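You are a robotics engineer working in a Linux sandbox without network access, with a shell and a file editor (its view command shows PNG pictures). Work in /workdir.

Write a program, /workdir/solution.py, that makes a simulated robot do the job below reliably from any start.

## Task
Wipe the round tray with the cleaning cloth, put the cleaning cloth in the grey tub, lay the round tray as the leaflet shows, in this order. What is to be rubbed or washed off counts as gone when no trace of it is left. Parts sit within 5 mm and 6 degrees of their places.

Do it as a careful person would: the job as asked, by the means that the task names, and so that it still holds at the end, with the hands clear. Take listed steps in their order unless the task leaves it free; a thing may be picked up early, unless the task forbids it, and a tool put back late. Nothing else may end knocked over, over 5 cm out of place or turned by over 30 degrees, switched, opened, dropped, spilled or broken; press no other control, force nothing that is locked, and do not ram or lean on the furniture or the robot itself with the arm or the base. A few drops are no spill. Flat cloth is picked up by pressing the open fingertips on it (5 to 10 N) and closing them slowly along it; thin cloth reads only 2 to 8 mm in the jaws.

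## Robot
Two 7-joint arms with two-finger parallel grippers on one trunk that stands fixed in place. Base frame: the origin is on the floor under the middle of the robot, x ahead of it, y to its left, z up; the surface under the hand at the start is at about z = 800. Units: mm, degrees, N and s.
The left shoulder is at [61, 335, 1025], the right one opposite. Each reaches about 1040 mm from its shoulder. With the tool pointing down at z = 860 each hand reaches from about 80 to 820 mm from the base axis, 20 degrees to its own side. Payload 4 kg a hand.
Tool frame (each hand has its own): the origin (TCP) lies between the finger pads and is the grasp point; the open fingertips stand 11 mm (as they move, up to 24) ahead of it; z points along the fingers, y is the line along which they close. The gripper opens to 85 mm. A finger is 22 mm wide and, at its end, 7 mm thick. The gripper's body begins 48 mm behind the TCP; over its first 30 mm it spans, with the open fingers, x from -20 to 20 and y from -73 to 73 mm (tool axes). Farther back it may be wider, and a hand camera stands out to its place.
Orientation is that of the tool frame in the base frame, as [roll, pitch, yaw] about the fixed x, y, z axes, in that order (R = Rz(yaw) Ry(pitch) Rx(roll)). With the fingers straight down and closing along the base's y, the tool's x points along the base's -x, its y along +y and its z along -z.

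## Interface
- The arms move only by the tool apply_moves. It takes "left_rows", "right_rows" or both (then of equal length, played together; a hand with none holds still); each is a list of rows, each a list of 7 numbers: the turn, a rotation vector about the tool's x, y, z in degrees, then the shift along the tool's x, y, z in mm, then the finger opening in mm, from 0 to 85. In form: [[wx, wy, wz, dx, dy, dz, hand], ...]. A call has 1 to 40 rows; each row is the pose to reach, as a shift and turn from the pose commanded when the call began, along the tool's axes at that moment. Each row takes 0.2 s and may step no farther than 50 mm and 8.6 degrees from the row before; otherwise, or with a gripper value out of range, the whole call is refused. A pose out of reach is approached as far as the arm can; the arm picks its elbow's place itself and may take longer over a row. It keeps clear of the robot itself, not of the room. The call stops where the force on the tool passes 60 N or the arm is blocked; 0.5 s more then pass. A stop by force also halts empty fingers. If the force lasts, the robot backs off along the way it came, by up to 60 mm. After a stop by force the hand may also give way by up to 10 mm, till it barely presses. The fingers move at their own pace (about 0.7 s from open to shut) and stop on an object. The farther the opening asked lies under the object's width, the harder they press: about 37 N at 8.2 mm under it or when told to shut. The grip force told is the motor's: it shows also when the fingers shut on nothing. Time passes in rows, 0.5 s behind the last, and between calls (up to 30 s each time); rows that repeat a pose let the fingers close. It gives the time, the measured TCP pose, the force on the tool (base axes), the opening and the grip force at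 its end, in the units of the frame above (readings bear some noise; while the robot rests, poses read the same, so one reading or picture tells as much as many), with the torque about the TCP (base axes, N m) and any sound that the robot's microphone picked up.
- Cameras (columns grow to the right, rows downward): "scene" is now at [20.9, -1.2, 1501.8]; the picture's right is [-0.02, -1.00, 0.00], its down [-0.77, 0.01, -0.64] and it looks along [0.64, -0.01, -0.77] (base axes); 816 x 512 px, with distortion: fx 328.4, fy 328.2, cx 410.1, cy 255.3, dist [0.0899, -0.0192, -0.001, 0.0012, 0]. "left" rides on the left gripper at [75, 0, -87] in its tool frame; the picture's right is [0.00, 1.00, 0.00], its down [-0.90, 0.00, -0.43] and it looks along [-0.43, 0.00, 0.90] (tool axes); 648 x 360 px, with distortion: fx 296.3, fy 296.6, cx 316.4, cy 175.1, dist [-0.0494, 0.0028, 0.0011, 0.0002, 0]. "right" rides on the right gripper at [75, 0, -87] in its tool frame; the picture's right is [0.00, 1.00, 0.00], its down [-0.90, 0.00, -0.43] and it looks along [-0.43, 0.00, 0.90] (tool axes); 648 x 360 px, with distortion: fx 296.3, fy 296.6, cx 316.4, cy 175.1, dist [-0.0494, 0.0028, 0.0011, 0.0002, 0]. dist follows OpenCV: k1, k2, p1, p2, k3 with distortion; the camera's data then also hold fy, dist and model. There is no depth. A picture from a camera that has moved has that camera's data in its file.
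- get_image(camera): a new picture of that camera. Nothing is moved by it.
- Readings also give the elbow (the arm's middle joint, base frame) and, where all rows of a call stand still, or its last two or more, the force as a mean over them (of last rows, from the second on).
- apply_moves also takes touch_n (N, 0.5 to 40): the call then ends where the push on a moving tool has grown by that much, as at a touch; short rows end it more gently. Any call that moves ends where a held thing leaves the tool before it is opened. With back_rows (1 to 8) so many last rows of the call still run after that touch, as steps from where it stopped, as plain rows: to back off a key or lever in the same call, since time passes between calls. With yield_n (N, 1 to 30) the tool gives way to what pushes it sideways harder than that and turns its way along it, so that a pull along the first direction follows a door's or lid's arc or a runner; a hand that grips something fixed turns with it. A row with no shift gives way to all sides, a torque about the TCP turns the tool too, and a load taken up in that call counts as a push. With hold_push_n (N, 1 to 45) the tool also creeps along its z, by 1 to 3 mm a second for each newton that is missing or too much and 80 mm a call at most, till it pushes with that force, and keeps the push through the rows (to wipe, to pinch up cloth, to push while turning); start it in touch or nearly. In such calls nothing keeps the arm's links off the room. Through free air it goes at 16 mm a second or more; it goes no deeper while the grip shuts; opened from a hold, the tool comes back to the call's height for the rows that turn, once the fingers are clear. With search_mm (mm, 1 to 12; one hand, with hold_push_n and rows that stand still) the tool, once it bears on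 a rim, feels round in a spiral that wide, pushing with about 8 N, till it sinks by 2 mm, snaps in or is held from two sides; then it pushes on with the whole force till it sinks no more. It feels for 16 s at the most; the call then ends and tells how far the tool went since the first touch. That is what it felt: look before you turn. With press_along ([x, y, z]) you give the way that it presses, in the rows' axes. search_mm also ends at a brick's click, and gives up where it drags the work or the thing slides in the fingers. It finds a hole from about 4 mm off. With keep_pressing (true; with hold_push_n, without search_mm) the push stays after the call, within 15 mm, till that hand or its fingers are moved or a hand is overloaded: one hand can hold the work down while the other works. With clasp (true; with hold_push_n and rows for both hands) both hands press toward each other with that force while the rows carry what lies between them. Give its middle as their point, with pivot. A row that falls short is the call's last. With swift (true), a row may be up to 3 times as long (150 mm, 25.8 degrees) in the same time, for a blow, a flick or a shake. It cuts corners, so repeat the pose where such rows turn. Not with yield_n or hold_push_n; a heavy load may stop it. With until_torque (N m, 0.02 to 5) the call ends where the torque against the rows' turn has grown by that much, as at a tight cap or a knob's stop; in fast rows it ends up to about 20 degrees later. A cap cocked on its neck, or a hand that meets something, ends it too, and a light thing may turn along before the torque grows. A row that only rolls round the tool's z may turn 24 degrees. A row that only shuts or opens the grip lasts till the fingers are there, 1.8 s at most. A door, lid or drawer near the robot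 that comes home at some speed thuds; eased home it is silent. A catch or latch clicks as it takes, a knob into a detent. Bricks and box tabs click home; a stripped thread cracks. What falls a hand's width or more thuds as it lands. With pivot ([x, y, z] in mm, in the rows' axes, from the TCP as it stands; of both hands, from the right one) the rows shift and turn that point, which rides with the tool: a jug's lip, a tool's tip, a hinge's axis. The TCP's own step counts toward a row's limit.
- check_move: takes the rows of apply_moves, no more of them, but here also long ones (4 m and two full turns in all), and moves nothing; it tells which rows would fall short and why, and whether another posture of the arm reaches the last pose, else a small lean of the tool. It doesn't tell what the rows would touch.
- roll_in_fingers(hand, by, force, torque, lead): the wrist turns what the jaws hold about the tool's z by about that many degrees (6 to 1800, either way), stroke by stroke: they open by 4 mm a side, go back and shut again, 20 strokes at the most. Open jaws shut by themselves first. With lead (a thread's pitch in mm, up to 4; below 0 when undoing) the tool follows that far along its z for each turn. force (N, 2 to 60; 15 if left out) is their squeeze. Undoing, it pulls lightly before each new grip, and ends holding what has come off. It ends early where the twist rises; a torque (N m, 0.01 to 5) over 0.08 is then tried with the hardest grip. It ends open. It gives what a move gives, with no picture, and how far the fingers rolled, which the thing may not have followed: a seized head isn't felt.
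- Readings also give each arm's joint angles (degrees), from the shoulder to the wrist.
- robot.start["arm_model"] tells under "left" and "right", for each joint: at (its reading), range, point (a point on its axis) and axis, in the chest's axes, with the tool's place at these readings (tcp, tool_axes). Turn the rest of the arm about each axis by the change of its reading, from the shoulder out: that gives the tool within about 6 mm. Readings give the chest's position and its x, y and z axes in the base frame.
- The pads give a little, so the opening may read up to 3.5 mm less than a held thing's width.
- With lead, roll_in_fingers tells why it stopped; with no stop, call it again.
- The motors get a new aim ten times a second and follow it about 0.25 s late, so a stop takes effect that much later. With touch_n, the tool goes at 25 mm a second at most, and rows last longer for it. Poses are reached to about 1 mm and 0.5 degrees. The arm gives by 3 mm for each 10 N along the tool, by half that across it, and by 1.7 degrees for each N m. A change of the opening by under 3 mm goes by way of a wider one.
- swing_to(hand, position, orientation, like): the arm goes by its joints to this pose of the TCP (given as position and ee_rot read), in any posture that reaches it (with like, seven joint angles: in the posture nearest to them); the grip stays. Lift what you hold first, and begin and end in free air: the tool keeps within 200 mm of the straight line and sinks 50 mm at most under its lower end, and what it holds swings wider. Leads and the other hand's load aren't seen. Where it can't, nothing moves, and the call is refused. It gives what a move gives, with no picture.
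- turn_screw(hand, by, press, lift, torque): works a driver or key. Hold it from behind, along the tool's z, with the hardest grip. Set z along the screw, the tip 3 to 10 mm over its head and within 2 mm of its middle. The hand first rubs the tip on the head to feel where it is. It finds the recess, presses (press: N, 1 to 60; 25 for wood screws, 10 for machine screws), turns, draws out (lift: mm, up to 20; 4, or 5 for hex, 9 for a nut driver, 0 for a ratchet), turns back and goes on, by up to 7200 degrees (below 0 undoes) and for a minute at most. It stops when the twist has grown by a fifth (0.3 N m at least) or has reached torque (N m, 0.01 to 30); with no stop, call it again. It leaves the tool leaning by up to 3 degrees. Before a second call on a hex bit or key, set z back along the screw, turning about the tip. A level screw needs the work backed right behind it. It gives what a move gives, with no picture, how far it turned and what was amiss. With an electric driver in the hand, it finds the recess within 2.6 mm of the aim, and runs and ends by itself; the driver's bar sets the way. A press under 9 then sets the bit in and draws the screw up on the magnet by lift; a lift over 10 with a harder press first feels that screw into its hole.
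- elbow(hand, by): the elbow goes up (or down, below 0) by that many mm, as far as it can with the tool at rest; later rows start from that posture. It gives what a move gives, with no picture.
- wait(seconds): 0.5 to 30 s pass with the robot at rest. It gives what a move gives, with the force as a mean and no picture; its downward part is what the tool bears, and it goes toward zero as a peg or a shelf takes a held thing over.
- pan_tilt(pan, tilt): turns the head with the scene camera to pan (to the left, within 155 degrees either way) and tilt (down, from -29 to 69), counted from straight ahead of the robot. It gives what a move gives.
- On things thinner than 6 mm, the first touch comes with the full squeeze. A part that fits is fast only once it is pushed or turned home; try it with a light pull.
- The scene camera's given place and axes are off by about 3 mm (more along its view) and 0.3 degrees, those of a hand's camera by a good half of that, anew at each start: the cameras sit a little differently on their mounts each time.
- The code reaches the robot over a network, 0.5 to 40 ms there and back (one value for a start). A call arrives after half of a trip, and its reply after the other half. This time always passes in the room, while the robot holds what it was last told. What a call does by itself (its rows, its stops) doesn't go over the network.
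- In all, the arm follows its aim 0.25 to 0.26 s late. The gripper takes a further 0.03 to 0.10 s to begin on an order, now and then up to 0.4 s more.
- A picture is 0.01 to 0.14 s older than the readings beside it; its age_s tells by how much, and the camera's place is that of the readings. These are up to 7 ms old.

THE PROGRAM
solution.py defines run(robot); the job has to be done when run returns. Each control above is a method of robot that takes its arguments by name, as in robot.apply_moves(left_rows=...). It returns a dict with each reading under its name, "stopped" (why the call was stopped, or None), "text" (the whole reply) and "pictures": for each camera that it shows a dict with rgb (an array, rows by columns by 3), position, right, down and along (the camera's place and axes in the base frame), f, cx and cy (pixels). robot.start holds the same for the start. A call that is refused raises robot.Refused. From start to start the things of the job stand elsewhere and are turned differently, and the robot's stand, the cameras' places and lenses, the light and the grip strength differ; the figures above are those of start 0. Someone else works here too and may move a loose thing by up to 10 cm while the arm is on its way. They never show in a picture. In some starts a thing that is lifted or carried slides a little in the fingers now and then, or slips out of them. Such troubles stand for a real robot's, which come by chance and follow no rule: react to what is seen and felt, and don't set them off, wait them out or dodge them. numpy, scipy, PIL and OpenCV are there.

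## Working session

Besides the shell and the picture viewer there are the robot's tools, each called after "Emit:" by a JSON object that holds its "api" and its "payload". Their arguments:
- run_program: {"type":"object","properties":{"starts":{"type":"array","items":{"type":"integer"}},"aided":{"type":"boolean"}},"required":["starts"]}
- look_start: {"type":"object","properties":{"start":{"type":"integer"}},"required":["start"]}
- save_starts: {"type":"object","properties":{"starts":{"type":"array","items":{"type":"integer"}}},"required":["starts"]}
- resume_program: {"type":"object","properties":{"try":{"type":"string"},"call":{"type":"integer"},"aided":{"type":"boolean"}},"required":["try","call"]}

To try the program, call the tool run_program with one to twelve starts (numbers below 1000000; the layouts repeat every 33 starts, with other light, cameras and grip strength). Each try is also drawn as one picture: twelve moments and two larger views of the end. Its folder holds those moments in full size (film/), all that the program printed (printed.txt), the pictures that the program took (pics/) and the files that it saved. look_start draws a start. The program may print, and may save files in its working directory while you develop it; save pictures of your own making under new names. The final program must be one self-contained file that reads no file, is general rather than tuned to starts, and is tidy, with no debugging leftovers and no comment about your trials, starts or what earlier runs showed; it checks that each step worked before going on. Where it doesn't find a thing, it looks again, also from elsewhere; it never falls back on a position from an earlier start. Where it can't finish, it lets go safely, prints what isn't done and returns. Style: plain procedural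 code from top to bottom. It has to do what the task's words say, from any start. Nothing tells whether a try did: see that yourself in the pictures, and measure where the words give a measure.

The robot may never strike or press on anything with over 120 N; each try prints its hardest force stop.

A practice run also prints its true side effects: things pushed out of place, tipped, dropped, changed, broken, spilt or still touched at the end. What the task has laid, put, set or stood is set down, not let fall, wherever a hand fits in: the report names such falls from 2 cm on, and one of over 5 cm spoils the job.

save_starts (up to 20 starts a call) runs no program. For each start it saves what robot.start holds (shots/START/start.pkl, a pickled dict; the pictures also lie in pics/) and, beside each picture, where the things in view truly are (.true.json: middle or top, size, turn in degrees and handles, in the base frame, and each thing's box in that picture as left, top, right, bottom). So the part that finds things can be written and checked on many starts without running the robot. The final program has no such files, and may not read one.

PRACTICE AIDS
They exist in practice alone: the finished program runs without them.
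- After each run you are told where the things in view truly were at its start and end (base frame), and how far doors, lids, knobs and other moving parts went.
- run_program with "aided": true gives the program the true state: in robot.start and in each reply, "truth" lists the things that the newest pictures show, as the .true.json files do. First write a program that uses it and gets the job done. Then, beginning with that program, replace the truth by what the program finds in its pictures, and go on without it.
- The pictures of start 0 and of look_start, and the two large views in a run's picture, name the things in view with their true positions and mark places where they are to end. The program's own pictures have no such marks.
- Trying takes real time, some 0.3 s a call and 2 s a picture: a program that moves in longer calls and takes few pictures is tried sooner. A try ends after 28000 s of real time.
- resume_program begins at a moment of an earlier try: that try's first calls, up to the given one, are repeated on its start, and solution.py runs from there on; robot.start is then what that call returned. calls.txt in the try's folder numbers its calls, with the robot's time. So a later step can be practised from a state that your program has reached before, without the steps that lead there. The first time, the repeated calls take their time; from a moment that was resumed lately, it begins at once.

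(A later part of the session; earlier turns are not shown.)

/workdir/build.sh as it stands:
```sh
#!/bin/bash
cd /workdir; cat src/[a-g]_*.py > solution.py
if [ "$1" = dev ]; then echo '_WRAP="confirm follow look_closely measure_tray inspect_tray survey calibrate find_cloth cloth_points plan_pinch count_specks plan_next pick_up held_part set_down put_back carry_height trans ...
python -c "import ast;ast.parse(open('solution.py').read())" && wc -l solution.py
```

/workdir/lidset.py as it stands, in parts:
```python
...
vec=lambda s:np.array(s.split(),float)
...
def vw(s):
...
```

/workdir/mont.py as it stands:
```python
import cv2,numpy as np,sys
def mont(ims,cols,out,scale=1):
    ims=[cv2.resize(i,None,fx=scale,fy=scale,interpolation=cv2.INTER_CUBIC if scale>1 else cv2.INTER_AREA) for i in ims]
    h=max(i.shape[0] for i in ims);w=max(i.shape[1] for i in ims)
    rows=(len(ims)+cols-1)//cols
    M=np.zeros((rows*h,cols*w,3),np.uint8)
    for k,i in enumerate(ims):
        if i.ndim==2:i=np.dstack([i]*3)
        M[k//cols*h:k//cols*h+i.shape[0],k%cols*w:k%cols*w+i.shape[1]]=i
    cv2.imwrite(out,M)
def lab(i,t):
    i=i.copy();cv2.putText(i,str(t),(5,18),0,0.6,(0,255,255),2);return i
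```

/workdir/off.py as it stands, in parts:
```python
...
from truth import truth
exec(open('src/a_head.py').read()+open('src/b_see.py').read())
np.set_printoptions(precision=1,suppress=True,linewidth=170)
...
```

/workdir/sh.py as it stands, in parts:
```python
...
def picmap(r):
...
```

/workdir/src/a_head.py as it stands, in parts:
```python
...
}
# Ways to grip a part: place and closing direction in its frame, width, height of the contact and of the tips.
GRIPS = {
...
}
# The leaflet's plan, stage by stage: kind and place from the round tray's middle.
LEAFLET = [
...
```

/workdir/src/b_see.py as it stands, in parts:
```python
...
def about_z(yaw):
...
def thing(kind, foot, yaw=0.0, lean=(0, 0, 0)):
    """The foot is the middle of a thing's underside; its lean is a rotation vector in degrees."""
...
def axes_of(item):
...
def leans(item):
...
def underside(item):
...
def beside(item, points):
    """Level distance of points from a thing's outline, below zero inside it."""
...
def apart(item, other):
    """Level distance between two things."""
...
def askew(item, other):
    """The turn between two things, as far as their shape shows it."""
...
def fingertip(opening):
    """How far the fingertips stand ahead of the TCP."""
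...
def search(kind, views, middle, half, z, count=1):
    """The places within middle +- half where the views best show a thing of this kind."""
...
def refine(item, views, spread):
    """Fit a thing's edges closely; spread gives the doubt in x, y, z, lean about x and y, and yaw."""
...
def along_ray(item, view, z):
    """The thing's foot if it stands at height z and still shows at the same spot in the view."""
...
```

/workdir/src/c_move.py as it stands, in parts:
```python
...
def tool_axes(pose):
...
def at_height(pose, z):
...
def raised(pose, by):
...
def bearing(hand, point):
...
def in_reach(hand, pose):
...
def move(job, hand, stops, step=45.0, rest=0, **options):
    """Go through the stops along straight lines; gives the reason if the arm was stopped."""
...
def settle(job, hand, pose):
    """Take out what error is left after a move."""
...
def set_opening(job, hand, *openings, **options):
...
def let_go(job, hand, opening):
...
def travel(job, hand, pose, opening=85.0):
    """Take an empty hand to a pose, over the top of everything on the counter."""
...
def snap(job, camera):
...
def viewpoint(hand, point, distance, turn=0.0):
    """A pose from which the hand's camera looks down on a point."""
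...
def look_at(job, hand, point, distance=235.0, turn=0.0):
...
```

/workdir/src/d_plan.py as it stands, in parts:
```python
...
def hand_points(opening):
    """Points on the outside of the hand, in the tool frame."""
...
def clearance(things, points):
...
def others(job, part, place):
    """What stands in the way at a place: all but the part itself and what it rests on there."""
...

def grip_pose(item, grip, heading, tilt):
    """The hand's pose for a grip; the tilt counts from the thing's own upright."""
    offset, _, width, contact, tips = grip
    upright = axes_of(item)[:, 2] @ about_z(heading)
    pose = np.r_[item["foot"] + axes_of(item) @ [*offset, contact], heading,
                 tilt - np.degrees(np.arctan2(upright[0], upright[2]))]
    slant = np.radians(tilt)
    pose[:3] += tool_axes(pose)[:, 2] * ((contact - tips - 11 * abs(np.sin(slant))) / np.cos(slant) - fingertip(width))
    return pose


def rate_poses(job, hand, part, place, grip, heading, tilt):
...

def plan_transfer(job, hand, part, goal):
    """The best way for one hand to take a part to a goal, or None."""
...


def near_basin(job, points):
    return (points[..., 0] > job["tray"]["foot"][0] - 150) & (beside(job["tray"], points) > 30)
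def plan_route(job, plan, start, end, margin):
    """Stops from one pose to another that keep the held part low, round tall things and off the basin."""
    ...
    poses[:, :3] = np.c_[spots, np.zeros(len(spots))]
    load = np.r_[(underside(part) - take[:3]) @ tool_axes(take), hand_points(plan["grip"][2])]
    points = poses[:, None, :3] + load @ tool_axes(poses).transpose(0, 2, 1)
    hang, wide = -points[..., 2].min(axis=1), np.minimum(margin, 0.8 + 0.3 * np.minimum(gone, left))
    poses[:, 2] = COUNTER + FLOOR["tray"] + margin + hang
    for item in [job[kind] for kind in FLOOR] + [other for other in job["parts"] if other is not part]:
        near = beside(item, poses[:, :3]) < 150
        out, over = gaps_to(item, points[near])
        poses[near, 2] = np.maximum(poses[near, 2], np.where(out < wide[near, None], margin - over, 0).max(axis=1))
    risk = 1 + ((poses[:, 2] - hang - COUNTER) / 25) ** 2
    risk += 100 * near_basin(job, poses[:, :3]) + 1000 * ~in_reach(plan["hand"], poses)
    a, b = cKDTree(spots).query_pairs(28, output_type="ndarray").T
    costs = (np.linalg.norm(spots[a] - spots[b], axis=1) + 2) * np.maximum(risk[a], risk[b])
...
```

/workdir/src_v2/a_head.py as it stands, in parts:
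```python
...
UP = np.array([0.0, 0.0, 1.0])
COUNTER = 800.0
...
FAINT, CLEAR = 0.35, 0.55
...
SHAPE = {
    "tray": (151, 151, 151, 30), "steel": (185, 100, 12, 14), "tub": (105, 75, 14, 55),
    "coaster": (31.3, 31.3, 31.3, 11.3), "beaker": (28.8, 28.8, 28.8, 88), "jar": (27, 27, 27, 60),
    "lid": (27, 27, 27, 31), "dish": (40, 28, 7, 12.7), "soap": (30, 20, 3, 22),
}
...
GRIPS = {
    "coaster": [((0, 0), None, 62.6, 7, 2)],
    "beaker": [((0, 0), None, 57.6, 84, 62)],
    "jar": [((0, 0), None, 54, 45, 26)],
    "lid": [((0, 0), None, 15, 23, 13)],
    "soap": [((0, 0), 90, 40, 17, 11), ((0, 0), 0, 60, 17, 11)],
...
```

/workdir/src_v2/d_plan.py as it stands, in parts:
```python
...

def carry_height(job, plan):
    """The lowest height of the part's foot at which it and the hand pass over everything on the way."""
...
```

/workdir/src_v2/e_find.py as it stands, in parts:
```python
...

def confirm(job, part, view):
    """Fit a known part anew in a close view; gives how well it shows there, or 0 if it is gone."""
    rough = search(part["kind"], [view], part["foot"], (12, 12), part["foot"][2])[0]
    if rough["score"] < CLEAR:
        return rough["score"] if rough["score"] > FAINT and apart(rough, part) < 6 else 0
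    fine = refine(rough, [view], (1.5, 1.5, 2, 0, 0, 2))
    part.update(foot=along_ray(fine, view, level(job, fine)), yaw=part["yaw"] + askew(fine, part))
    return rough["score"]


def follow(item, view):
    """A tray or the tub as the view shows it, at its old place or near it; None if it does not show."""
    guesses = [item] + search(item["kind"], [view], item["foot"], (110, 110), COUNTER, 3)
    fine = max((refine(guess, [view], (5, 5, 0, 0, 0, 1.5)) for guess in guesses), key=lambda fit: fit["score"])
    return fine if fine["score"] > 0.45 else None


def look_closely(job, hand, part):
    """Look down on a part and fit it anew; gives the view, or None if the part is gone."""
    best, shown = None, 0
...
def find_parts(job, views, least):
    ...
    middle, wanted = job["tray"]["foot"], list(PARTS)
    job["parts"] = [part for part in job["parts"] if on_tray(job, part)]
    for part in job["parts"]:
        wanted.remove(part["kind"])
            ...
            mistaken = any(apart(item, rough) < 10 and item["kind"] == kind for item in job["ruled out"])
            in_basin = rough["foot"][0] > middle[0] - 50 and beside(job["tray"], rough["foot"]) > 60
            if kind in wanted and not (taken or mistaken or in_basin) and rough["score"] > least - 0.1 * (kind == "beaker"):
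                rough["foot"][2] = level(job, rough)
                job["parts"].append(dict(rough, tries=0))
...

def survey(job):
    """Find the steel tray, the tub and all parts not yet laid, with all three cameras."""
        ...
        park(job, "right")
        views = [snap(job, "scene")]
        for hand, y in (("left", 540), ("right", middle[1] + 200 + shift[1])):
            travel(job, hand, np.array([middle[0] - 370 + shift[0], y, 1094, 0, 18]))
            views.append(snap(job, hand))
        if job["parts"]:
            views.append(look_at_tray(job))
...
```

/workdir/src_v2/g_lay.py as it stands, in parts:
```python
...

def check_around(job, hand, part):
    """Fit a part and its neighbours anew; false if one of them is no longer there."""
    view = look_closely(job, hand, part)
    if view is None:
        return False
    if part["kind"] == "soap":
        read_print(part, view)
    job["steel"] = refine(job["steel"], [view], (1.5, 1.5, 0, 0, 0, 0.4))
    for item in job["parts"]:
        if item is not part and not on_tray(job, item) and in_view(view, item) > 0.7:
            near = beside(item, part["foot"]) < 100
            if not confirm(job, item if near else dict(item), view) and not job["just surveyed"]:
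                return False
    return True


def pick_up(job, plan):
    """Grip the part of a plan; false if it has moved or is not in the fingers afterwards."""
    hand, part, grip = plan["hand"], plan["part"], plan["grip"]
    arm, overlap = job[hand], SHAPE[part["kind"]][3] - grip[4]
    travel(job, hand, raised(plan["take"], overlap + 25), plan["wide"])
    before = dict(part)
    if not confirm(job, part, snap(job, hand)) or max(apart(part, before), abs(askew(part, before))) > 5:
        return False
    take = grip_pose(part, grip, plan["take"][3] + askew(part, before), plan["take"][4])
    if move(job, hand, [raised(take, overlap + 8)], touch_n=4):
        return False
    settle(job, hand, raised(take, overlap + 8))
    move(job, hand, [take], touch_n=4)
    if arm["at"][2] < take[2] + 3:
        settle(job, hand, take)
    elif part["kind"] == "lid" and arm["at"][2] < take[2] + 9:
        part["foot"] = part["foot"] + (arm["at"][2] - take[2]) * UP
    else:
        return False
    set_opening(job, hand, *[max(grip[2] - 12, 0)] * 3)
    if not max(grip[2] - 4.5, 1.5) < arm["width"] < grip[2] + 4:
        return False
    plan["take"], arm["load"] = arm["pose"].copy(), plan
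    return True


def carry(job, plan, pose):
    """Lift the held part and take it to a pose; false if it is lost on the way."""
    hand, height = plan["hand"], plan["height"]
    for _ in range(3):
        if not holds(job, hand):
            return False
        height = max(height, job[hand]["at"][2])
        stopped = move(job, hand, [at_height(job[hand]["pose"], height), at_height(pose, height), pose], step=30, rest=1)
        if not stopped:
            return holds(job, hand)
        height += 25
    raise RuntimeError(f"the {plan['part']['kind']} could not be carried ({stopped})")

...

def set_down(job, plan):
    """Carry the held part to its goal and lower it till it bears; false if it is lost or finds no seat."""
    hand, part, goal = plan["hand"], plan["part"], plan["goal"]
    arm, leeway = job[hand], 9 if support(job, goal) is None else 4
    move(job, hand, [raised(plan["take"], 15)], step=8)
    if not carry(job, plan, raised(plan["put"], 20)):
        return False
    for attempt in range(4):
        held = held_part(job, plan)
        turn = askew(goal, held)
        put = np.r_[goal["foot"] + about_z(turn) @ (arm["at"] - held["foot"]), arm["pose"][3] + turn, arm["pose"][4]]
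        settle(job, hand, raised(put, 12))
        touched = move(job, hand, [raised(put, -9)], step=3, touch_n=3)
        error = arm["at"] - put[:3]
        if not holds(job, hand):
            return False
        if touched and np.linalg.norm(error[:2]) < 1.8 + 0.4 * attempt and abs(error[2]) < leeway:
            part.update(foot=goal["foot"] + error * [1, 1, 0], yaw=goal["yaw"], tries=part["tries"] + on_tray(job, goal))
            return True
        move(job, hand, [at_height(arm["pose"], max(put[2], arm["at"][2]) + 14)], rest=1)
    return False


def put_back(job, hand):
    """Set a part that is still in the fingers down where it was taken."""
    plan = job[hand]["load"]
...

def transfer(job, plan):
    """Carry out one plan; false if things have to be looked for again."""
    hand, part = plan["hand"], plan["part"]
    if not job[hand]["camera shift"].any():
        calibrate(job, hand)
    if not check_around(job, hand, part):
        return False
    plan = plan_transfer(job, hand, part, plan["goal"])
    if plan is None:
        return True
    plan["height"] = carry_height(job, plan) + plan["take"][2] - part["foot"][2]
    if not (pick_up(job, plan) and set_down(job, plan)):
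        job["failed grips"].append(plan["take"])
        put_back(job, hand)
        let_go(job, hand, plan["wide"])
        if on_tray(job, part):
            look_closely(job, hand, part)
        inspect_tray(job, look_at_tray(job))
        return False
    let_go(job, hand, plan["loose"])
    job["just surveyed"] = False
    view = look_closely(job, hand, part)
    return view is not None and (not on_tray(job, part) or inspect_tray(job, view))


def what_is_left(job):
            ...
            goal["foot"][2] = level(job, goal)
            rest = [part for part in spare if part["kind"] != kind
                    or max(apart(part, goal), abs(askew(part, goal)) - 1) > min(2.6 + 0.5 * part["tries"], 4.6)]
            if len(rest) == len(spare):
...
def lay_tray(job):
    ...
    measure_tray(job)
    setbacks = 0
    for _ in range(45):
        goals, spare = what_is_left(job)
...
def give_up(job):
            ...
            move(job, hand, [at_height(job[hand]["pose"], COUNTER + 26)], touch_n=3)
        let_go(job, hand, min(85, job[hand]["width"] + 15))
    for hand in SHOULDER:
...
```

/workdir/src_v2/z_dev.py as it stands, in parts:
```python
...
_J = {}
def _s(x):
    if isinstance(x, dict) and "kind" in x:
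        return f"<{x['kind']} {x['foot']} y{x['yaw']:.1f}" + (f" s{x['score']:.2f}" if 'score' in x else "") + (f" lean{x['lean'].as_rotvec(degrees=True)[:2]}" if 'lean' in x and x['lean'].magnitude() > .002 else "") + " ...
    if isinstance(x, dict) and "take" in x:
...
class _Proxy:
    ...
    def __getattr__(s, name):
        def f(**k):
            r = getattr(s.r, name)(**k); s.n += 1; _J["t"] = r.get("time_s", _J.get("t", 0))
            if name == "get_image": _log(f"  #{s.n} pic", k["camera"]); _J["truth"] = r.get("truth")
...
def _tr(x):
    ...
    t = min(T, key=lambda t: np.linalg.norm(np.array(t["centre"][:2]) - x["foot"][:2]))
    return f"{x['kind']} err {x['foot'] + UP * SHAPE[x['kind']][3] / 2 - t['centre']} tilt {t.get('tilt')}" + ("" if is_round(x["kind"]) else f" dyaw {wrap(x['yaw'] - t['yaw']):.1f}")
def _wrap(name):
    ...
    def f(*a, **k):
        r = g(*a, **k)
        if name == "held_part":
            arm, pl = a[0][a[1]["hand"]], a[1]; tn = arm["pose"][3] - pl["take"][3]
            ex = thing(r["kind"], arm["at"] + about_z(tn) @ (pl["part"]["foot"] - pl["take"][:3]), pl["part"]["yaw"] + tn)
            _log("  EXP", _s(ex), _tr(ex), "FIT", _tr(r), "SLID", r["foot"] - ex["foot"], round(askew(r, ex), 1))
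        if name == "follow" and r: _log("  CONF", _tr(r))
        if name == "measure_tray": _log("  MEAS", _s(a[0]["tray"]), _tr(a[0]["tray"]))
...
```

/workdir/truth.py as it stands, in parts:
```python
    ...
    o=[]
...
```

View /workdir/v/m.png

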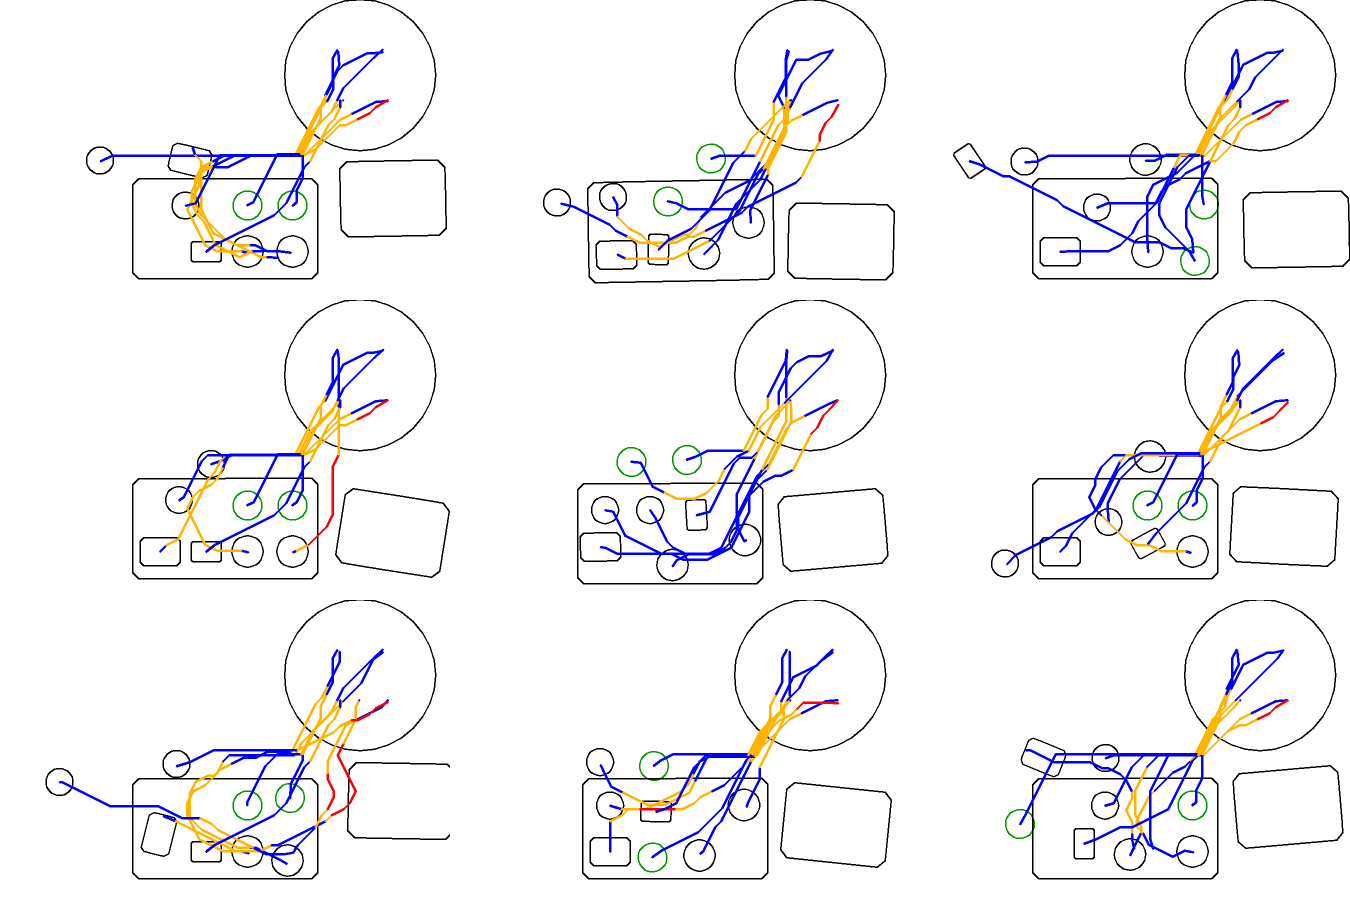

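```bash
cd /workdir && cat > ed.py <<'E'
def sub(f,a,b):
    f='src/'+f;s=open(f).read(); assert s.count(a)==1,(f,s.count(a),a); open(f,'w').write(s.replace(a,b))
def func(f,name,new):
    import re
    f='src/'+f;s=open(f).read();m=re.search(r'^def '+name+r'\(.*?(?=\n\n\n|\n\Z)',s,re.S|re.M);assert m,name
    open(f,'w').write(s[:m.start()]+new.strip('\n')+s[m.end():] if new else s[:m.start()]+s[m.end()+3:])
E
python - <<'E'
from ed import *
func('d_plan.py','near_basin','''
def in_basin(job, points, margin):
    """The basin is an oval to the left of the round tray."""
    return np.linalg.norm((points - job["tray"]["foot"] - [60, 400, 0])[..., :2] / np.add([200, 245], margin), axis=-1) < 1
''')
sub('d_plan.py','''    load = np.r_[(underside(part) - take[:3]) @ tool_axes(take), hand_points(plan["grip"][2])]
    points = poses[:, None, :3] + load @ tool_axes(poses).transpose(0, 2, 1)
''','''    held = (underside(part) - take[:3]) @ tool_axes(take)
    points = poses[:, None, :3] + np.r_[held, hand_points(plan["grip"][2])] @ tool_axes(poses).transpose(0, 2, 1)
''')
sub('d_plan.py','''    for item in [job[kind] for kind in FLOOR] + [other for other in job["parts"] if other is not part]:
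        near''','''    risk = 1.0 + 50 * in_basin(job, poses[:, :3], 35)
    for item in [job[kind] for kind in FLOOR] + [other for other in job["parts"] if other is not part]:
        near''')
sub('d_plan.py','''    risk = 1 + ((poses[:, 2] - hang - COUNTER) / 25) ** 2
    risk += 100 * near_basin(job, poses[:, :3]) + 1000 * ~in_reach(plan["hand"], poses)
''','''        risk[near] += 3 * (out[:, :len(held)].min(axis=1) < 0)
    risk += ((poses[:, 2] - hang - COUNTER) / 25) ** 2 + 1000 * ~in_reach(plan["hand"], poses)
''')
func('e_find.py','confirm','''
def confirm(job, part, view):
    """Fit a known part anew in a close view; gives how well it shows there, or 0 if it is gone."""
    if leans(part):
        score = refine(part, [view], (1, 1, 1, 1, 1, 1))["score"]
        return score if score > FAINT else 0
    rough = search(part["kind"], [view], part["foot"], (12, 12), part["foot"][2])[0]
    if rough["score"] < CLEAR:
        return rough["score"] if rough["score"] > FAINT and apart(rough, part) < 6 else 0
    fine = refine(rough, [view], (1.5, 1.5, 2, 0, 0, 2))
    part.update(foot=along_ray(fine, view, level(job, fine)), yaw=part["yaw"] + askew(fine, part))
    return rough["score"]


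def all_there(job, view, share):
    """Whether the parts off the round tray still stand where they were, as far as the view takes them in."""
    seen = [part for part in job["parts"] if not on_tray(job, part) and in_view(view, part) > share]
    return job["just surveyed"] or all(confirm(job, dict(part), view) for part in seen)
''')
func('e_find.py','look_closely','''
def may_lean(job, part):
    """Whether a part overlaps a rim or another part, or may sit cocked on what carries it."""
    base = support(job, part)
    if base is not None:
        return part["kind"] == "lid" or apart(part, base) > 4
    return clearance(others(job, part, part), underside(part)) < -0.5


def measure_lean(job, hand, part, view):
    """Fit a part's height and lean too, in views from three sides."""
    spots = [part["foot"] + about_z(bearing(hand, part["foot"])) @ [-45, side, 0] for side in (-65, 65)]
    views = [view] + [look_at(job, hand, spot) for spot in spots if viewpoint(hand, spot, 235) is not None]
    heights = level(job, part) + np.arange(0, 20 if support(job, part) else 60, 8)
    guesses = [search(part["kind"], views, part["foot"], (12, 12), z)[0] for z in heights]
    guesses = sorted(guesses, key=lambda guess: -guess["score"])[:3]
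    fits = [refine(guess, views, (2, 2, 4, 9, 9, 3)) for guess in guesses]
    best = refine(max(fits, key=lambda fit: fit["score"]), views, (1, 1, 1.5, 4, 4, 2))
    if leans(best) and best["score"] > refine(part, views, (2, 2, 1.5, 0, 0, 2))["score"] + 0.05:
        part.update(best, yaw=part["yaw"] + askew(best, part))


def look_closely(job, hand, part):
    """Look down on a part and fit it anew; gives the view, or None if the part is gone."""
    best, shown = None, 0
    part["lean"] = np.zeros(3)
    for turn in (0, 50, -50):
        if shown < CLEAR and viewpoint(hand, part["foot"], 235, turn) is not None:
            view = look_at(job, hand, part["foot"], turn=turn)
            score = confirm(job, part, view)
            if score > shown:
                best, shown = view, score
    if best is None:
        job["parts"] = [other for other in job["parts"] if other is not part]
        job["ruled out"].append(part)
    elif may_lean(job, part):
        measure_lean(job, hand, part, best)
    return best


def find_again(job, hand, part, spot):
    """Look for a part round the spot where the hand let go of it or lost it; false if it is not there."""
    view = look_at(job, hand, spot, 300)
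    found = [item for z in (4, 22, 50) for item in search(part["kind"], [view], spot, (120, 120), COUNTER + z, 3)]
    known = [other for other in job["parts"] if other is not part and other["kind"] != RESTS_ON.get(part["kind"])]
    found = [item for item in found if all(apart(item, other) > 14 for other in known) and item["score"] > FAINT]
    if found:
        part.update(max(found, key=lambda item: item["score"]))
    return look_closely(job, hand, part) is not None
''')
sub('e_find.py','''    job["parts"] = [part for part in job["parts"] if on_tray(job, part)]
''','''    job["parts"] = [part for part in job["parts"] if on_tray(job, part) or leans(part)]
''')
sub('e_find.py','''            in_basin = rough["foot"][0] > middle[0] - 50 and beside(job["tray"], rough["foot"]) > 60
            if kind in wanted and not (taken or mistaken or in_basin) and rough["score"] > least - 0.1 * (kind == "beaker"):
''','''            astray = rough["foot"][0] > middle[0] - 50 and beside(job["tray"], rough["foot"]) > 60
            if kind in wanted and not (taken or mistaken or astray) and rough["score"] > least * (0.66 if kind == "beaker" else 1):
''')
sub('e_find.py','''def survey(job):''','''def overview(job, hand, shift=(0, 0)):
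    """A view from high over the counter's front."""
    x, y, _ = job["tray"]["foot"]
    travel(job, hand, np.array([x - 370 + shift[0], 540 if hand == "left" else y + 200 + shift[1], 1094, 0, 18]))
    return snap(job, hand)


def survey(job):''')
sub('e_find.py','''        views = [snap(job, "scene")]
        for hand, y in (("left", 540), ("right", middle[1] + 200 + shift[1])):
            travel(job, hand, np.array([middle[0] - 370 + shift[0], y, 1094, 0, 18]))
            views.append(snap(job, hand))
''','''        views = [snap(job, "scene"), overview(job, "left", shift), overview(job, "right", shift)]
''')
func('g_lay.py','check_around','''
def check_around(job, hand, part):
    """Fit a part and its neighbours anew; false if it or another part is no longer where it was."""
    if hand == "right" and not on_tray(job, part) and not all_there(job, overview(job, hand), 0.8):
        return False
    view = look_closely(job, hand, part)
    if view is None:
        return False
    if part["kind"] == "soap" and not leans(part):
        read_print(part, view)
    job["steel"] = refine(job["steel"], [view], (1.5, 1.5, 0, 0, 0, 0.4))
    for item in job["parts"]:
        if item is not part and not on_tray(job, item) and in_view(view, item) > 0.7 and beside(item, part["foot"]) < 100:
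            confirm(job, item, view)
    return all_there(job, view, 0.55)
''')
func('g_lay.py','pick_up','''
def pick_up(job, plan):
    """Grip the part of a plan; false if something has moved or the part is not in the fingers afterwards."""
    hand, part, grip = plan["hand"], plan["part"], plan["grip"]
    arm, overlap = job[hand], SHAPE[part["kind"]][3] - grip[4] + 8 * leans(part)
    travel(job, hand, raised(plan["take"], overlap + 25), plan["wide"])
    before, view = dict(part), snap(job, hand)
    if not (confirm(job, part, view) and all_there(job, view, 0.55)) or max(apart(part, before), abs(askew(part, before))) > 5:
        return False
    take = grip_pose(part, grip, plan["take"][3] + askew(part, before), plan["put"][4])
    if move(job, hand, [raised(take, overlap + 8)], touch_n=4):
        return False
    settle(job, hand, raised(take, overlap + 8))
    move(job, hand, [take], touch_n=4)
    if arm["at"][2] < take[2] + 3:
        settle(job, hand, take)
    elif arm["at"][2] > take[2] + 3 + 4 * leans(part):
        return False
    set_opening(job, hand, *[grip[2] - 12] * 3)
    if not max(grip[2] - 4.5, 1.5) < arm["width"] < grip[2] + 4:
        return False
    plan["take"], arm["load"] = arm["pose"].copy(), plan
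    return True
''')
func('g_lay.py','carry','''
def carry(job, plan, pose):
    """Take the held part to a pose; false if it is lost on the way."""
    hand = plan["hand"]
    for margin in (14, 40, 100):
        if not holds(job, hand):
            return False
        stopped = move(job, hand, plan_route(job, plan, job[hand]["pose"], pose, margin), step=32, rest=1)
        if not stopped or not holds(job, hand):
            return holds(job, hand)
    raise RuntimeError(f"the {plan['part']['kind']} could not be carried ({stopped})")
''')
func('g_lay.py','held_part','''
def held_part(job, plan, sag):
    """Where the part in the fingers is now, if it has sunk by sag; the camera shows whether it has slid sideways."""
    arm, part, take = job[plan["hand"]], plan["part"], plan["take"]
    foot = arm["at"] + arm["axes"] @ tool_axes(take).T @ (part["foot"] - take[:3]) - sag * UP
    gripped, view = thing(part["kind"], foot, part["yaw"] + arm["pose"][3] - take[3]), snap(job, plan["hand"])
    rough = search(part["kind"], [view], foot, (18, 18), foot[2])[0]
    if rough["score"] < 0.45:
        return gripped
    seen = refine(rough, [view], (1.5, 1.5, 3, 0, 0, 2))
    shift = along_ray(seen, view, foot[2]) - foot
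    return thing(part["kind"], foot + shift * (0.5 if np.linalg.norm(shift) < 2.5 else 1), gripped["yaw"] + askew(seen, gripped))
''')
func('g_lay.py','set_down','''
def set_down(job, plan):
    """Carry the held part to its goal and lower it till it bears; false if it is lost or finds no seat."""
    hand, part, goal = plan["hand"], plan["part"], plan["goal"]
    arm, sag, leeway = job[hand], 0.0, min(2.6 + 0.7 * len(job["failed grips"]), 5)
    move(job, hand, [raised(plan["take"], 12)], step=7)
    if not carry(job, plan, raised(plan["put"], 20)):
        return False
    for attempt in range(4):
        held = held_part(job, plan, sag)
        turn = askew(goal, held)
        put = np.r_[goal["foot"] + about_z(turn) @ (arm["at"] - held["foot"]), arm["pose"][3] + turn, arm["pose"][4]]
        settle(job, hand, raised(put, 12))
        touched = move(job, hand, [raised(put, -9)], step=3, touch_n=3)
        error = arm["at"] - put[:3]
        if not holds(job, hand):
            return False
        if touched and np.linalg.norm(error[:2]) < 1.8 + 0.4 * attempt and abs(error[2]) < leeway:
            part.update(goal, foot=goal["foot"] + error * [1, 1, 0], tries=part["tries"] + on_tray(job, goal))
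            return True
        if support(job, goal) is None:
            sag = np.clip(sag + error[2], -10, 14)
        move(job, hand, [at_height(arm["pose"], max(put[2], arm["at"][2]) + 14)], rest=1)
    return False
''')
func('g_lay.py','transfer','''
def transfer(job, plan):
    """Carry out one plan; false if things have to be looked for again."""
    hand, part = plan["hand"], plan["part"]
    if not job[hand]["camera shift"].any():
        calibrate(job, hand)
    if not check_around(job, hand, part):
        return False
    plan = plan_transfer(job, hand, part, plan["goal"])
    if plan is None or leans(part) and on_tray(job, plan["goal"]):
        return True
    gripped = pick_up(job, plan)
    laid = gripped and set_down(job, plan)
    if not laid:
        job["failed grips"].append(plan["take"])
        put_back(job, hand)
    spot = np.r_[job[hand]["at"][:2], COUNTER]
    let_go(job, hand, plan["loose" if laid else "wide"])
    job["just surveyed"] = False
    if not laid:
        found = find_again(job, hand, part, spot)
        return inspect_tray(job, look_at_tray(job)) and found and gripped
    view = look_closely(job, hand, part)
    return view is not None and (not on_tray(job, part) or inspect_tray(job, view))
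''')
sub('g_lay.py','''if part["kind"] != kind
                    or max''','''if part["kind"] != kind or leans(part)
                    or max''')
sub('g_lay.py','min(85, job[hand]["width"] + 15)','job[hand]["width"] + 15')
s=open('build.sh').read().replace('carry_height','measure_lean find_again all_there');open('build.sh','w').write(s)
sub('z_dev.py','''(f" lean{x['lean'].as_rotvec(degrees=True)[:2]}" if 'lean' in x and x['lean'].magnitude() > .002 else "")''','''(f" lean{x['lean'][:2]}" if x['lean'].any() else "")''')
sub('z_dev.py','''        if name == "follow" and r''','''        if name == "measure_lean": _log("  LEAN", _s(a[2]), _tr(a[2]))
        if name == "follow" and r''')
sub('z_dev.py','''err {x['foot'] + UP * SHAPE''','''err {x['foot'] + axes_of(x) @ UP * SHAPE''')
E
cat > t16.py <<'E'
# false alarms of all_there in earlier pictures
from lidset import *
from multiprocessing import Pool
for n in 'c_move d_plan e_find f_wipe g_lay'.split(): exec(open(f'src/{n}.py').read())
def one(s):
    r=f'015_start{s}';M=picmap(r);L=open(f'runs/{r}/log.txt').read().splitlines()
    T=[thing(t['kind'],t['p'],t['yaw']) for t in truth(s)]
    job={t['kind']:t for t in T if t['kind'] in FLOOR};job['parts']=[t for t in T if t['kind'] in GRIPS]
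    sh={'right':np.zeros(3),'left':np.zeros(3)};w={'r':85,'l':85};o=[];go=False
    for l in L:
        m=re.search(r'calibrate (\w+)',l)
        if m:ch=m[1]
        m=re.search(r'shift \[([^\]]*)\]',l)
        if m:sh[ch]=vec(m[1])
        m=re.search(r'#\d+ ([rl]) .* w ([\d.]+)',l)
        if m:w[m[1]]=float(m[2])
        if 'plan_next' in l:go=True
        if 'SURVEY' in l and go:break
        m=re.search(r'pick_up <plan \w+ <(\w+) \[([^\]]*)\]',l)
        if m:
            p=min([p for p in job['parts'] if p['kind']==m[1]] or [None],key=lambda p:p and np.linalg.norm(p['foot']-vec(m[2])));job['parts']=[q for q in job['parts'] if q is not p]
        m=re.search(r'#(\d+) pic (right|left)',l)
        if m:
            v=vw(dict(f=M[int(m[1])],w=w[m[2][0]],sh=sh[m[2]]));z=v['position'][2]
            if (go or z>1150) and w[m[2][0]]>15:
                for p in job['parts']:
                    iv=in_view(v,p)
                    if iv>0.5:o.append((s,int(m[1]),p['kind'],round(z),round(iv,2),round(confirm(job,dict(p),v),2),round(np.linalg.norm((p['foot']-v['position'])[:2]))))
    return o
with Pool(2) as P:R=sum(P.map(one,(48,100,101,102,105,106,109,112,113,115,117)),[])
print(len(R),sum(r[3]>1150 for r in R))
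for r in R:
    if r[5]<0.4:print(r)
E
time python t16.py
```

```text
494 183
(48, 11, 'coaster', 1202, np.float32(1.0), 0, 407)
(102, 64, 'coaster', 995, np.float32(0.66), 0, 263)
(105, 100, 'beaker', 1201, np.float32(1.0), 0, 102)
(115, 63, 'dish', 1051, np.float32(0.56), 0, 252)
(115, 65, 'coaster', 994, np.float32(0.6), 0, 266)
real	1m8.882s
user	1m43.012s
sys	0m13.077s
```

```bash
cd /workdir && python - <<'E'
from ed import *
func('e_find.py','all_there','''
def all_there(job, view):
    """Whether the parts off the round tray still stand where they were, as far as the view looks down on them."""
    rays = [(part, part["foot"] - view["position"]) for part in job["parts"] if not on_tray(job, part)]
    seen = [part for part, ray in rays if np.hypot(*ray[:2]) < -ray[2] and in_view(view, part) > 0.6]
    return job["just surveyed"] or all(confirm(job, dict(part), view) for part in seen)
''')
sub('g_lay.py','overview(job, hand), 0.8)','overview(job, hand))')
sub('g_lay.py','return all_there(job, view, 0.55)','return all_there(job, view)')
sub('g_lay.py','and all_there(job, view, 0.55))','and all_there(job, view))')
sub('g_lay.py','''    setbacks = 0
''','''    setbacks, job["just surveyed"] = 0, False
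''')
sub('z_dev.py','''            r = getattr(s.r, name)(**k)''','''            if name == "apply_moves" and _J.get("drop"):
                for row in k.get("left_rows", k.get("right_rows"))[-2:]: row[6] = _J["drop"]
                _J["drop"] = None
            r = getattr(s.r, name)(**k)''')
sub('z_dev.py','''        if name == "measure_lean"''','''        if name in ("find_again", "survey"): _log("  TRUTH", *[f"{_K[t['name']]}{t['centre']}t{t['tilt']}" for t in _J.get("truth") or [] if t["name"] in _K and (t.get("tilt") or name == "find_again" and _K[t["name"]] == a[2]["kind"])])
        if name == "measure_lean"''')
sub('z_dev.py','''            _log("  EXP"''','''            _J["held"] = r["foot"] - arm["at"]; _J["goal"] = pl["goal"]["foot"]
            _log("  EXP"''')
sub('z_dev.py','''        if name == "follow" and r''','''        if name == "set_down" and "held" in _J: _log("  SEAT", a[1]["part"]["kind"], a[0][a[1]["hand"]]["at"] + _J.pop("held") - _J["goal"], r)
        if name == "follow" and r''')
E
cat > drop.py <<'E'

_carry = carry
_R = np.random.default_rng(int(_t.time() * 1000) % 100000)
def wipe_tray(job): return True
def carry(job, plan, pose):
    hand, kind = plan["hand"], plan["part"]["kind"]
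    if _J.get(kind, 0) >= PARTS.count(kind) or not holds(job, hand): return _carry(job, plan, pose)
    _J[kind] = _J.get(kind, 0) + 1
    stops = plan_route(job, plan, job[hand]["pose"], pose, 14)
    k = min(int(_R.integers(2, len(stops) + 3)), len(stops))
    if k > 10 and move(job, hand, stops[:k - 8], step=32): return holds(job, hand)
    _J["drop"] = min(85, job[hand]["width"] + 10)
    move(job, hand, stops[k - 8 if k > 10 else 0:k], step=32)
    _log("DROP", kind, k, len(stops), job[hand]["at"])
    job[hand]["load"] = None
    return False
E
python t4.py $(seq 9 32) && ./build.sh dev drop.py
```

```text
 9 ja t8 c18 h44|co t8 c24 h44|co t22 c6 h44|di t0 c5 h44|li t0 c23 h79|be t30 c30 h44|be t15 c18 h44|L>so t8 c7 h28|so t0 c7 h44|8s
10 ja t0 c25 h57|co t30 c7 h67|co t8 c28 h57|di t0 c5 h59|li t0 c17 h79|be t8 c30 h44|be t15 c29 h44|so t30 c9 h44|5s
11 ja t30 c20 h44|co t15 c15 h44|co t30 c6 h44|L>diP t0 c7 h28|di t0 c8 h69|be t15 c29 h44|be t22 c16 h44|so t22 c9 h44|L>li t0 c15 h28|li t0 c15 h79|8s
12 ja t8 c19 h44|co t8 c14 h44|co t30 c4 h44|di t0 c3 h44|li t0 c17 h79|be t8 c30 h44|be t15 c18 h44|L>so t0 c7 h28|so t0 c7 h44|8s
13 ja t15 c25 h44|co t15 c9 h49|co t15 c6 h69|di t0 c6 h49|li t0 c17 h79|be t15 c30 h44|be t22 c11 h44|so t0 c7 h44|5s
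14 ja t15 c21 h45|co t8 c11 h66|co t22 c5 h69|L>di t15 c7 h106|di t22 c10 h56|li t15 c13 h79|be t15 c30 h44|be t22 c26 h44|so t8 c7 h44|7s
15 ja t30 c15 h44|co t15 c13 h44|di t22 c5 h64|L>co t0 c14 h28|co t30 c14 h67|li t15 c16 h79|be t15 c30 h44|be t22 c16 h44|so t22 c9 h44|7s
16 ja t0 c30 h44|co t8 c10 h57|di t0 c5 h44|co t15 c4 h53|li t30 c25 h79|be t8 c30 h44|be t15 c18 h44|L>so t8 c7 h28|so t0 c7 h51|7s
17 co t15 c12 h62|L>ja t0 c29 h49|ja t0 c29 h44|L>di t0 c5 h49|di t0 c18 h44|L>co t30 c2 h106|co t15 c11 h44|li t15 c16 h79|be t15 c30 h44|be t22 c16 h44|L>so t0 c7 h28|so t0 c7 h44|22s
18 ja t15 c30 h44|co t8 c7 h44|co t15 c7 h44|L>di t0 c12 h28|di t15 c12 h47|li t22 c13 h79|be t15 c30 h44|be t22 c26 h44|so t0 c7 h44|7s
19 ja t30 c30 h44|co t15 c10 h48|co t22 c24 h44|di t0 c5 h44|li t0 c12 h79|be t22 c30 h44|be t22 c12 h44|so t22 c8 h44|7s
20 ja t8 c13 h102|co t15 c13 h69|co t8 c8 h69|di t22 c4 h102|li t8 c18 h79|be t8 c30 h44|be t15 c18 h44|so t0 c7 h44|7s
21 ja t0 c17 h44|co t15 c11 h44|co t22 c6 h44|L>di t0 c12 h28|di t0 c12 h55|li t0 c30 h79|be t15 c30 h44|be t22 c11 h44|R>so t0 c6 h28|so t0 c7 h44|11s
22 ja t22 c27 h45|co t15 c9 h45|co t15 c5 h45|di t0 c5 h45|li t0 c27 h79|be t15 c27 h44|be t22 c11 h44|so t0 c7 h44|7s
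23 ja t15 c12 h49|co t8 c7 h49|co t8 c5 h49|di t15 c4 h49|li t0 c30 h79|be t8 c30 h44|be t15 c18 h44|so t0 c7 h44|8s
24 ja t8 c30 h45|co t8 c7 h45|co t15 c6 h45|di t0 c5 h59|li t0 c15 h79|be t8 c30 h44|be t8 c11 h44|so t0 c7 h44|9s
25 ja t30 c30 h49|co t8 c7 h57|co t8 c5 h56|di t0 c5 h49|li t0 c20 h79|be t8 c30 h44|be t15 c29 h44|so t0 c7 h44|6s
26 ja t8 c19 h45|co t22 c10 h45|co t8 c5 h69|di t0 c5 h45|li t0 c26 h79|be t8 c30 h44|be t15 c18 h44|so t0 c7 h44|6s
27 co t8 c22 h44|co t22 c4 h44|di t0 c5 h49|L>ja t0 c18 h28|ja t8 c18 h44|li t0 c21 h79|be t22 c30 h44|be t15 c18 h44|so t0 c7 h44|9s
28 ja t22 c19 h49|co t15 c24 h44|di t0 c5 h44|co t30 c3 h44|li t0 c30 h79|be t15 c30 h44|be t22 c11 h44|so t0 c7 h44|7s
29 ja t15 c13 h44|co t15 c9 h44|co t15 c6 h54|L>di t0 c8 h40|di t0 c8 h49|li t0 c17 h79|be t15 c30 h44|be t22 c11 h44|so t0 c7 h44|7s
30 ja t30 c30 h44|co t8 c8 h46|co t8 c5 h44|di t0 c5 h44|li t8 c13 h79|be t8 c30 h44|be t15 c18 h44|so t0 c6 h44|7s
31 co t15 c10 h45|co t15 c4 h45|di t15 c5 h45|L>ja t0 c25 h28|ja t0 c25 h45|li t8 c20 h79|be t15 c30 h44|so t8 c16 h44|L>be t0 c16 h28|be t22 c16 h44|9s
32 ja t30 c22 h49|co t8 c14 h60|di t8 c5 h49|FAIL 8s
[494.7  28.2  23.7]
1291 solution.py
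```

```bash
cd /workdir && python t4.py 32 17 28 12 && python -c "
from truth import truth
for t in truth(32):print(t['kind'],t['p'],t['yaw'])"
```

```text
32 ja t30 c22 h49|co t8 c14 h60|di t8 c5 h49|FAIL 12s
17 co t15 c12 h62|L>ja t0 c29 h49|ja t0 c29 h44|L>di t0 c5 h49|di t0 c18 h44|L>co t30 c2 h106|co t15 c11 h44|li t15 c16 h79|be t15 c30 h44|be t22 c16 h44|L>so t0 c7 h28|so t0 c7 h44|33s
28 ja t22 c19 h49|co t15 c24 h44|di t0 c5 h44|co t30 c3 h44|li t0 c30 h79|be t15 c30 h44|be t22 c11 h44|so t0 c7 h44|12s
12 ja t8 c19 h44|co t8 c14 h44|co t30 c4 h44|di t0 c3 h44|li t0 c17 h79|be t8 c30 h44|be t15 c18 h44|L>so t0 c7 h28|so t0 c7 h44|8s
[475.3  18.4  23.1]
tray [692. -95. 800.] -90.0
coaster [339. 130. 804.] -90.0
beaker [522. 221. 800.] -117.0
coaster [321.  31. 804.] 164.0
beaker [431.  40. 804.] -90.0
dish [339. 305. 804.] -90.0
soap [527. 125. 800.] -142.0
jar [450. 398. 800.] -159.0
lid [436. 187. 804.] -79.0
tub [ 374. -147.  800.] -82.0
steel [385. 175. 800.] -90.0
```

View /workdir/v/m.png

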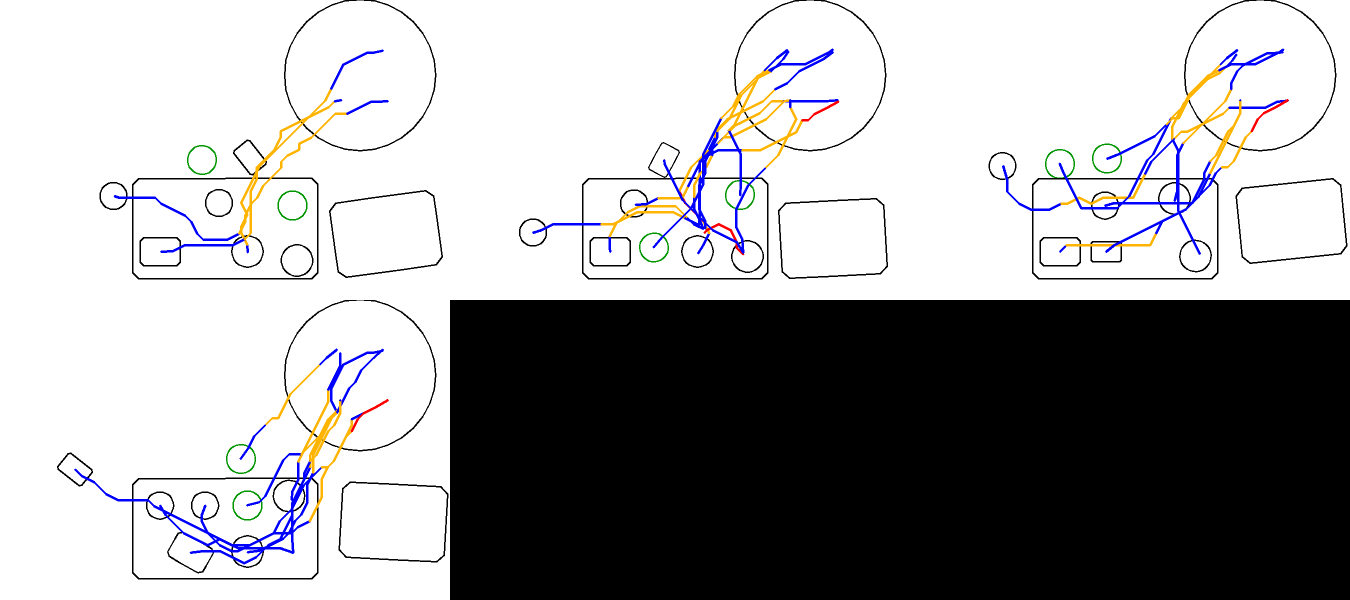

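```bash
cd /workdir && grep -h "pick_up.* w4 " runs/01[345]*/log.txt | cut -c1-200; python - <<'E'
from ed import *
s=open('src/a_head.py').read()
a=s.index('# Ways to grip');b=s.index("# The leaflet's plan")
s=s[:a]+'''# Ways to grip a part: offset along the closing line, that line's direction in the part's frame, width,
# height of the contact and of the fingertips. The narrow ones pinch a wall.
GRIPS = {
    "coaster": [(0, None, 62.6, 7, 2), (28.5, None, 5.5, 9, 5.7), (-28.5, None, 5.5, 9, 5.7)],
    "beaker": [(0, None, 57.6, 84, 62)],
    "jar": [(0, None, 54, 45, 26)],
    "lid": [(0, None, 17.7, 23, 13)],
    "soap": [(0, 90, 40, 17, 11), (0, 0, 60, 17, 11)],
    "dish": [(0, 90, 56, 8, 2), (38, 0, 4, 9, 5.7), (-38, 0, 4, 9, 5.7), (26, 90, 4, 9, 5.7), (-26, 90, 4, 9, 5.7)],
}
'''+s[b:]
open('src/a_head.py','w').write(s)
func('d_plan.py','grip_pose','''
def grip_pose(item, grip, heading, tilt):
    """The hand's pose for a grip; the tilt counts from the thing's own upright."""
    offset, _, width, contact, tips = grip
    upright, slant = axes_of(item)[:, 2], np.radians(tilt)
    pose = np.r_[item["foot"] + contact * upright, heading,
                 tilt - np.degrees(np.arctan2(upright @ about_z(heading)[:, 0], upright[2]))]
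    reach = (contact - tips - 11 * abs(np.sin(slant))) / np.cos(slant) - fingertip(width)
    pose[:3] += tool_axes(pose) @ [0, offset, reach]
    return pose
''')
E
python t4.py 32 17 28 12 6 0 && ./build.sh dev drop.py
```

```text
 225.9 pick_up <plan left <dish [570.3 145.6 800. ] y-103.1 s0.77>->[394.1 -14.4 804. ] w4 take[595.1 139.3 830.4  76.5   0.2] put[375.8 -32.8 833.7 -45.    0. ] c14.3 wide22> => True
 227.8 pick_up <plan left <dish [526.5 287.9 800. ] y-111.7 s0.83>->[345.2  68.1 804. ] w4 take[541.3 322.3 829.8 -21.8   0. ] put[345.2 106.1 833.7   0.    0. ] c30.0 wide22> => True
 196.3 pick_up <plan left <dish [445.4 269.1 804. ] y-106.1 s0.74>->[345.4 112.5 804. ] w4 take[453.4 306.3 835.  -15.8   6.2] put[343.1 150.5 834.7   0.    6. ] c7.4 wide22> => True
32 ja t30 c22 h49|co t8 c14 h60|di t8 c5 h49|L>coP t0 c19 h28|co t15 c19 h49|li t0 c26 h79|be t15 c30 h44|be t22 c26 h44|so t0 c7 h44|20s
17 co t15 c12 h62|L>ja t0 c29 h49|ja t0 c29 h44|L>coP t0 c9 h24|co t15 c9 h44|L>di t0 c5 h65|di t0 c18 h59|li t15 c16 h79|be t15 c30 h44|be t22 c16 h44|L>so t0 c7 h28|so t0 c7 h44|29s
28 ja t22 c19 h49|co t15 c24 h44|di t0 c5 h44|co t30 c3 h44|li t0 c30 h79|be t15 c30 h44|be t22 c11 h44|so t0 c7 h44|7s
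12 ja t8 c19 h44|co t8 c14 h44|co t30 c4 h44|di t0 c3 h44|li t0 c17 h79|be t8 c30 h44|be t15 c18 h44|L>so t0 c7 h28|so t0 c7 h44|13s
 6 co t15 c7 h62|co t22 c7 h69|diP t0 c30 h44|L>ja t0 c16 h40|ja t0 c16 h69|li t15 c12 h79|be t15 c25 h44|be t22 c11 h44|so t0 c7 h44|19s
 0 ja t30 c30 h44|co t15 c7 h62|co t15 c6 h54|L>diP t0 c10 h55|di t22 c10 h49|li t0 c25 h79|be t15 c27 h44|be t22 c11 h44|so t0 c7 h44|14s
[479.   25.6  23.1]
1291 solution.py
```

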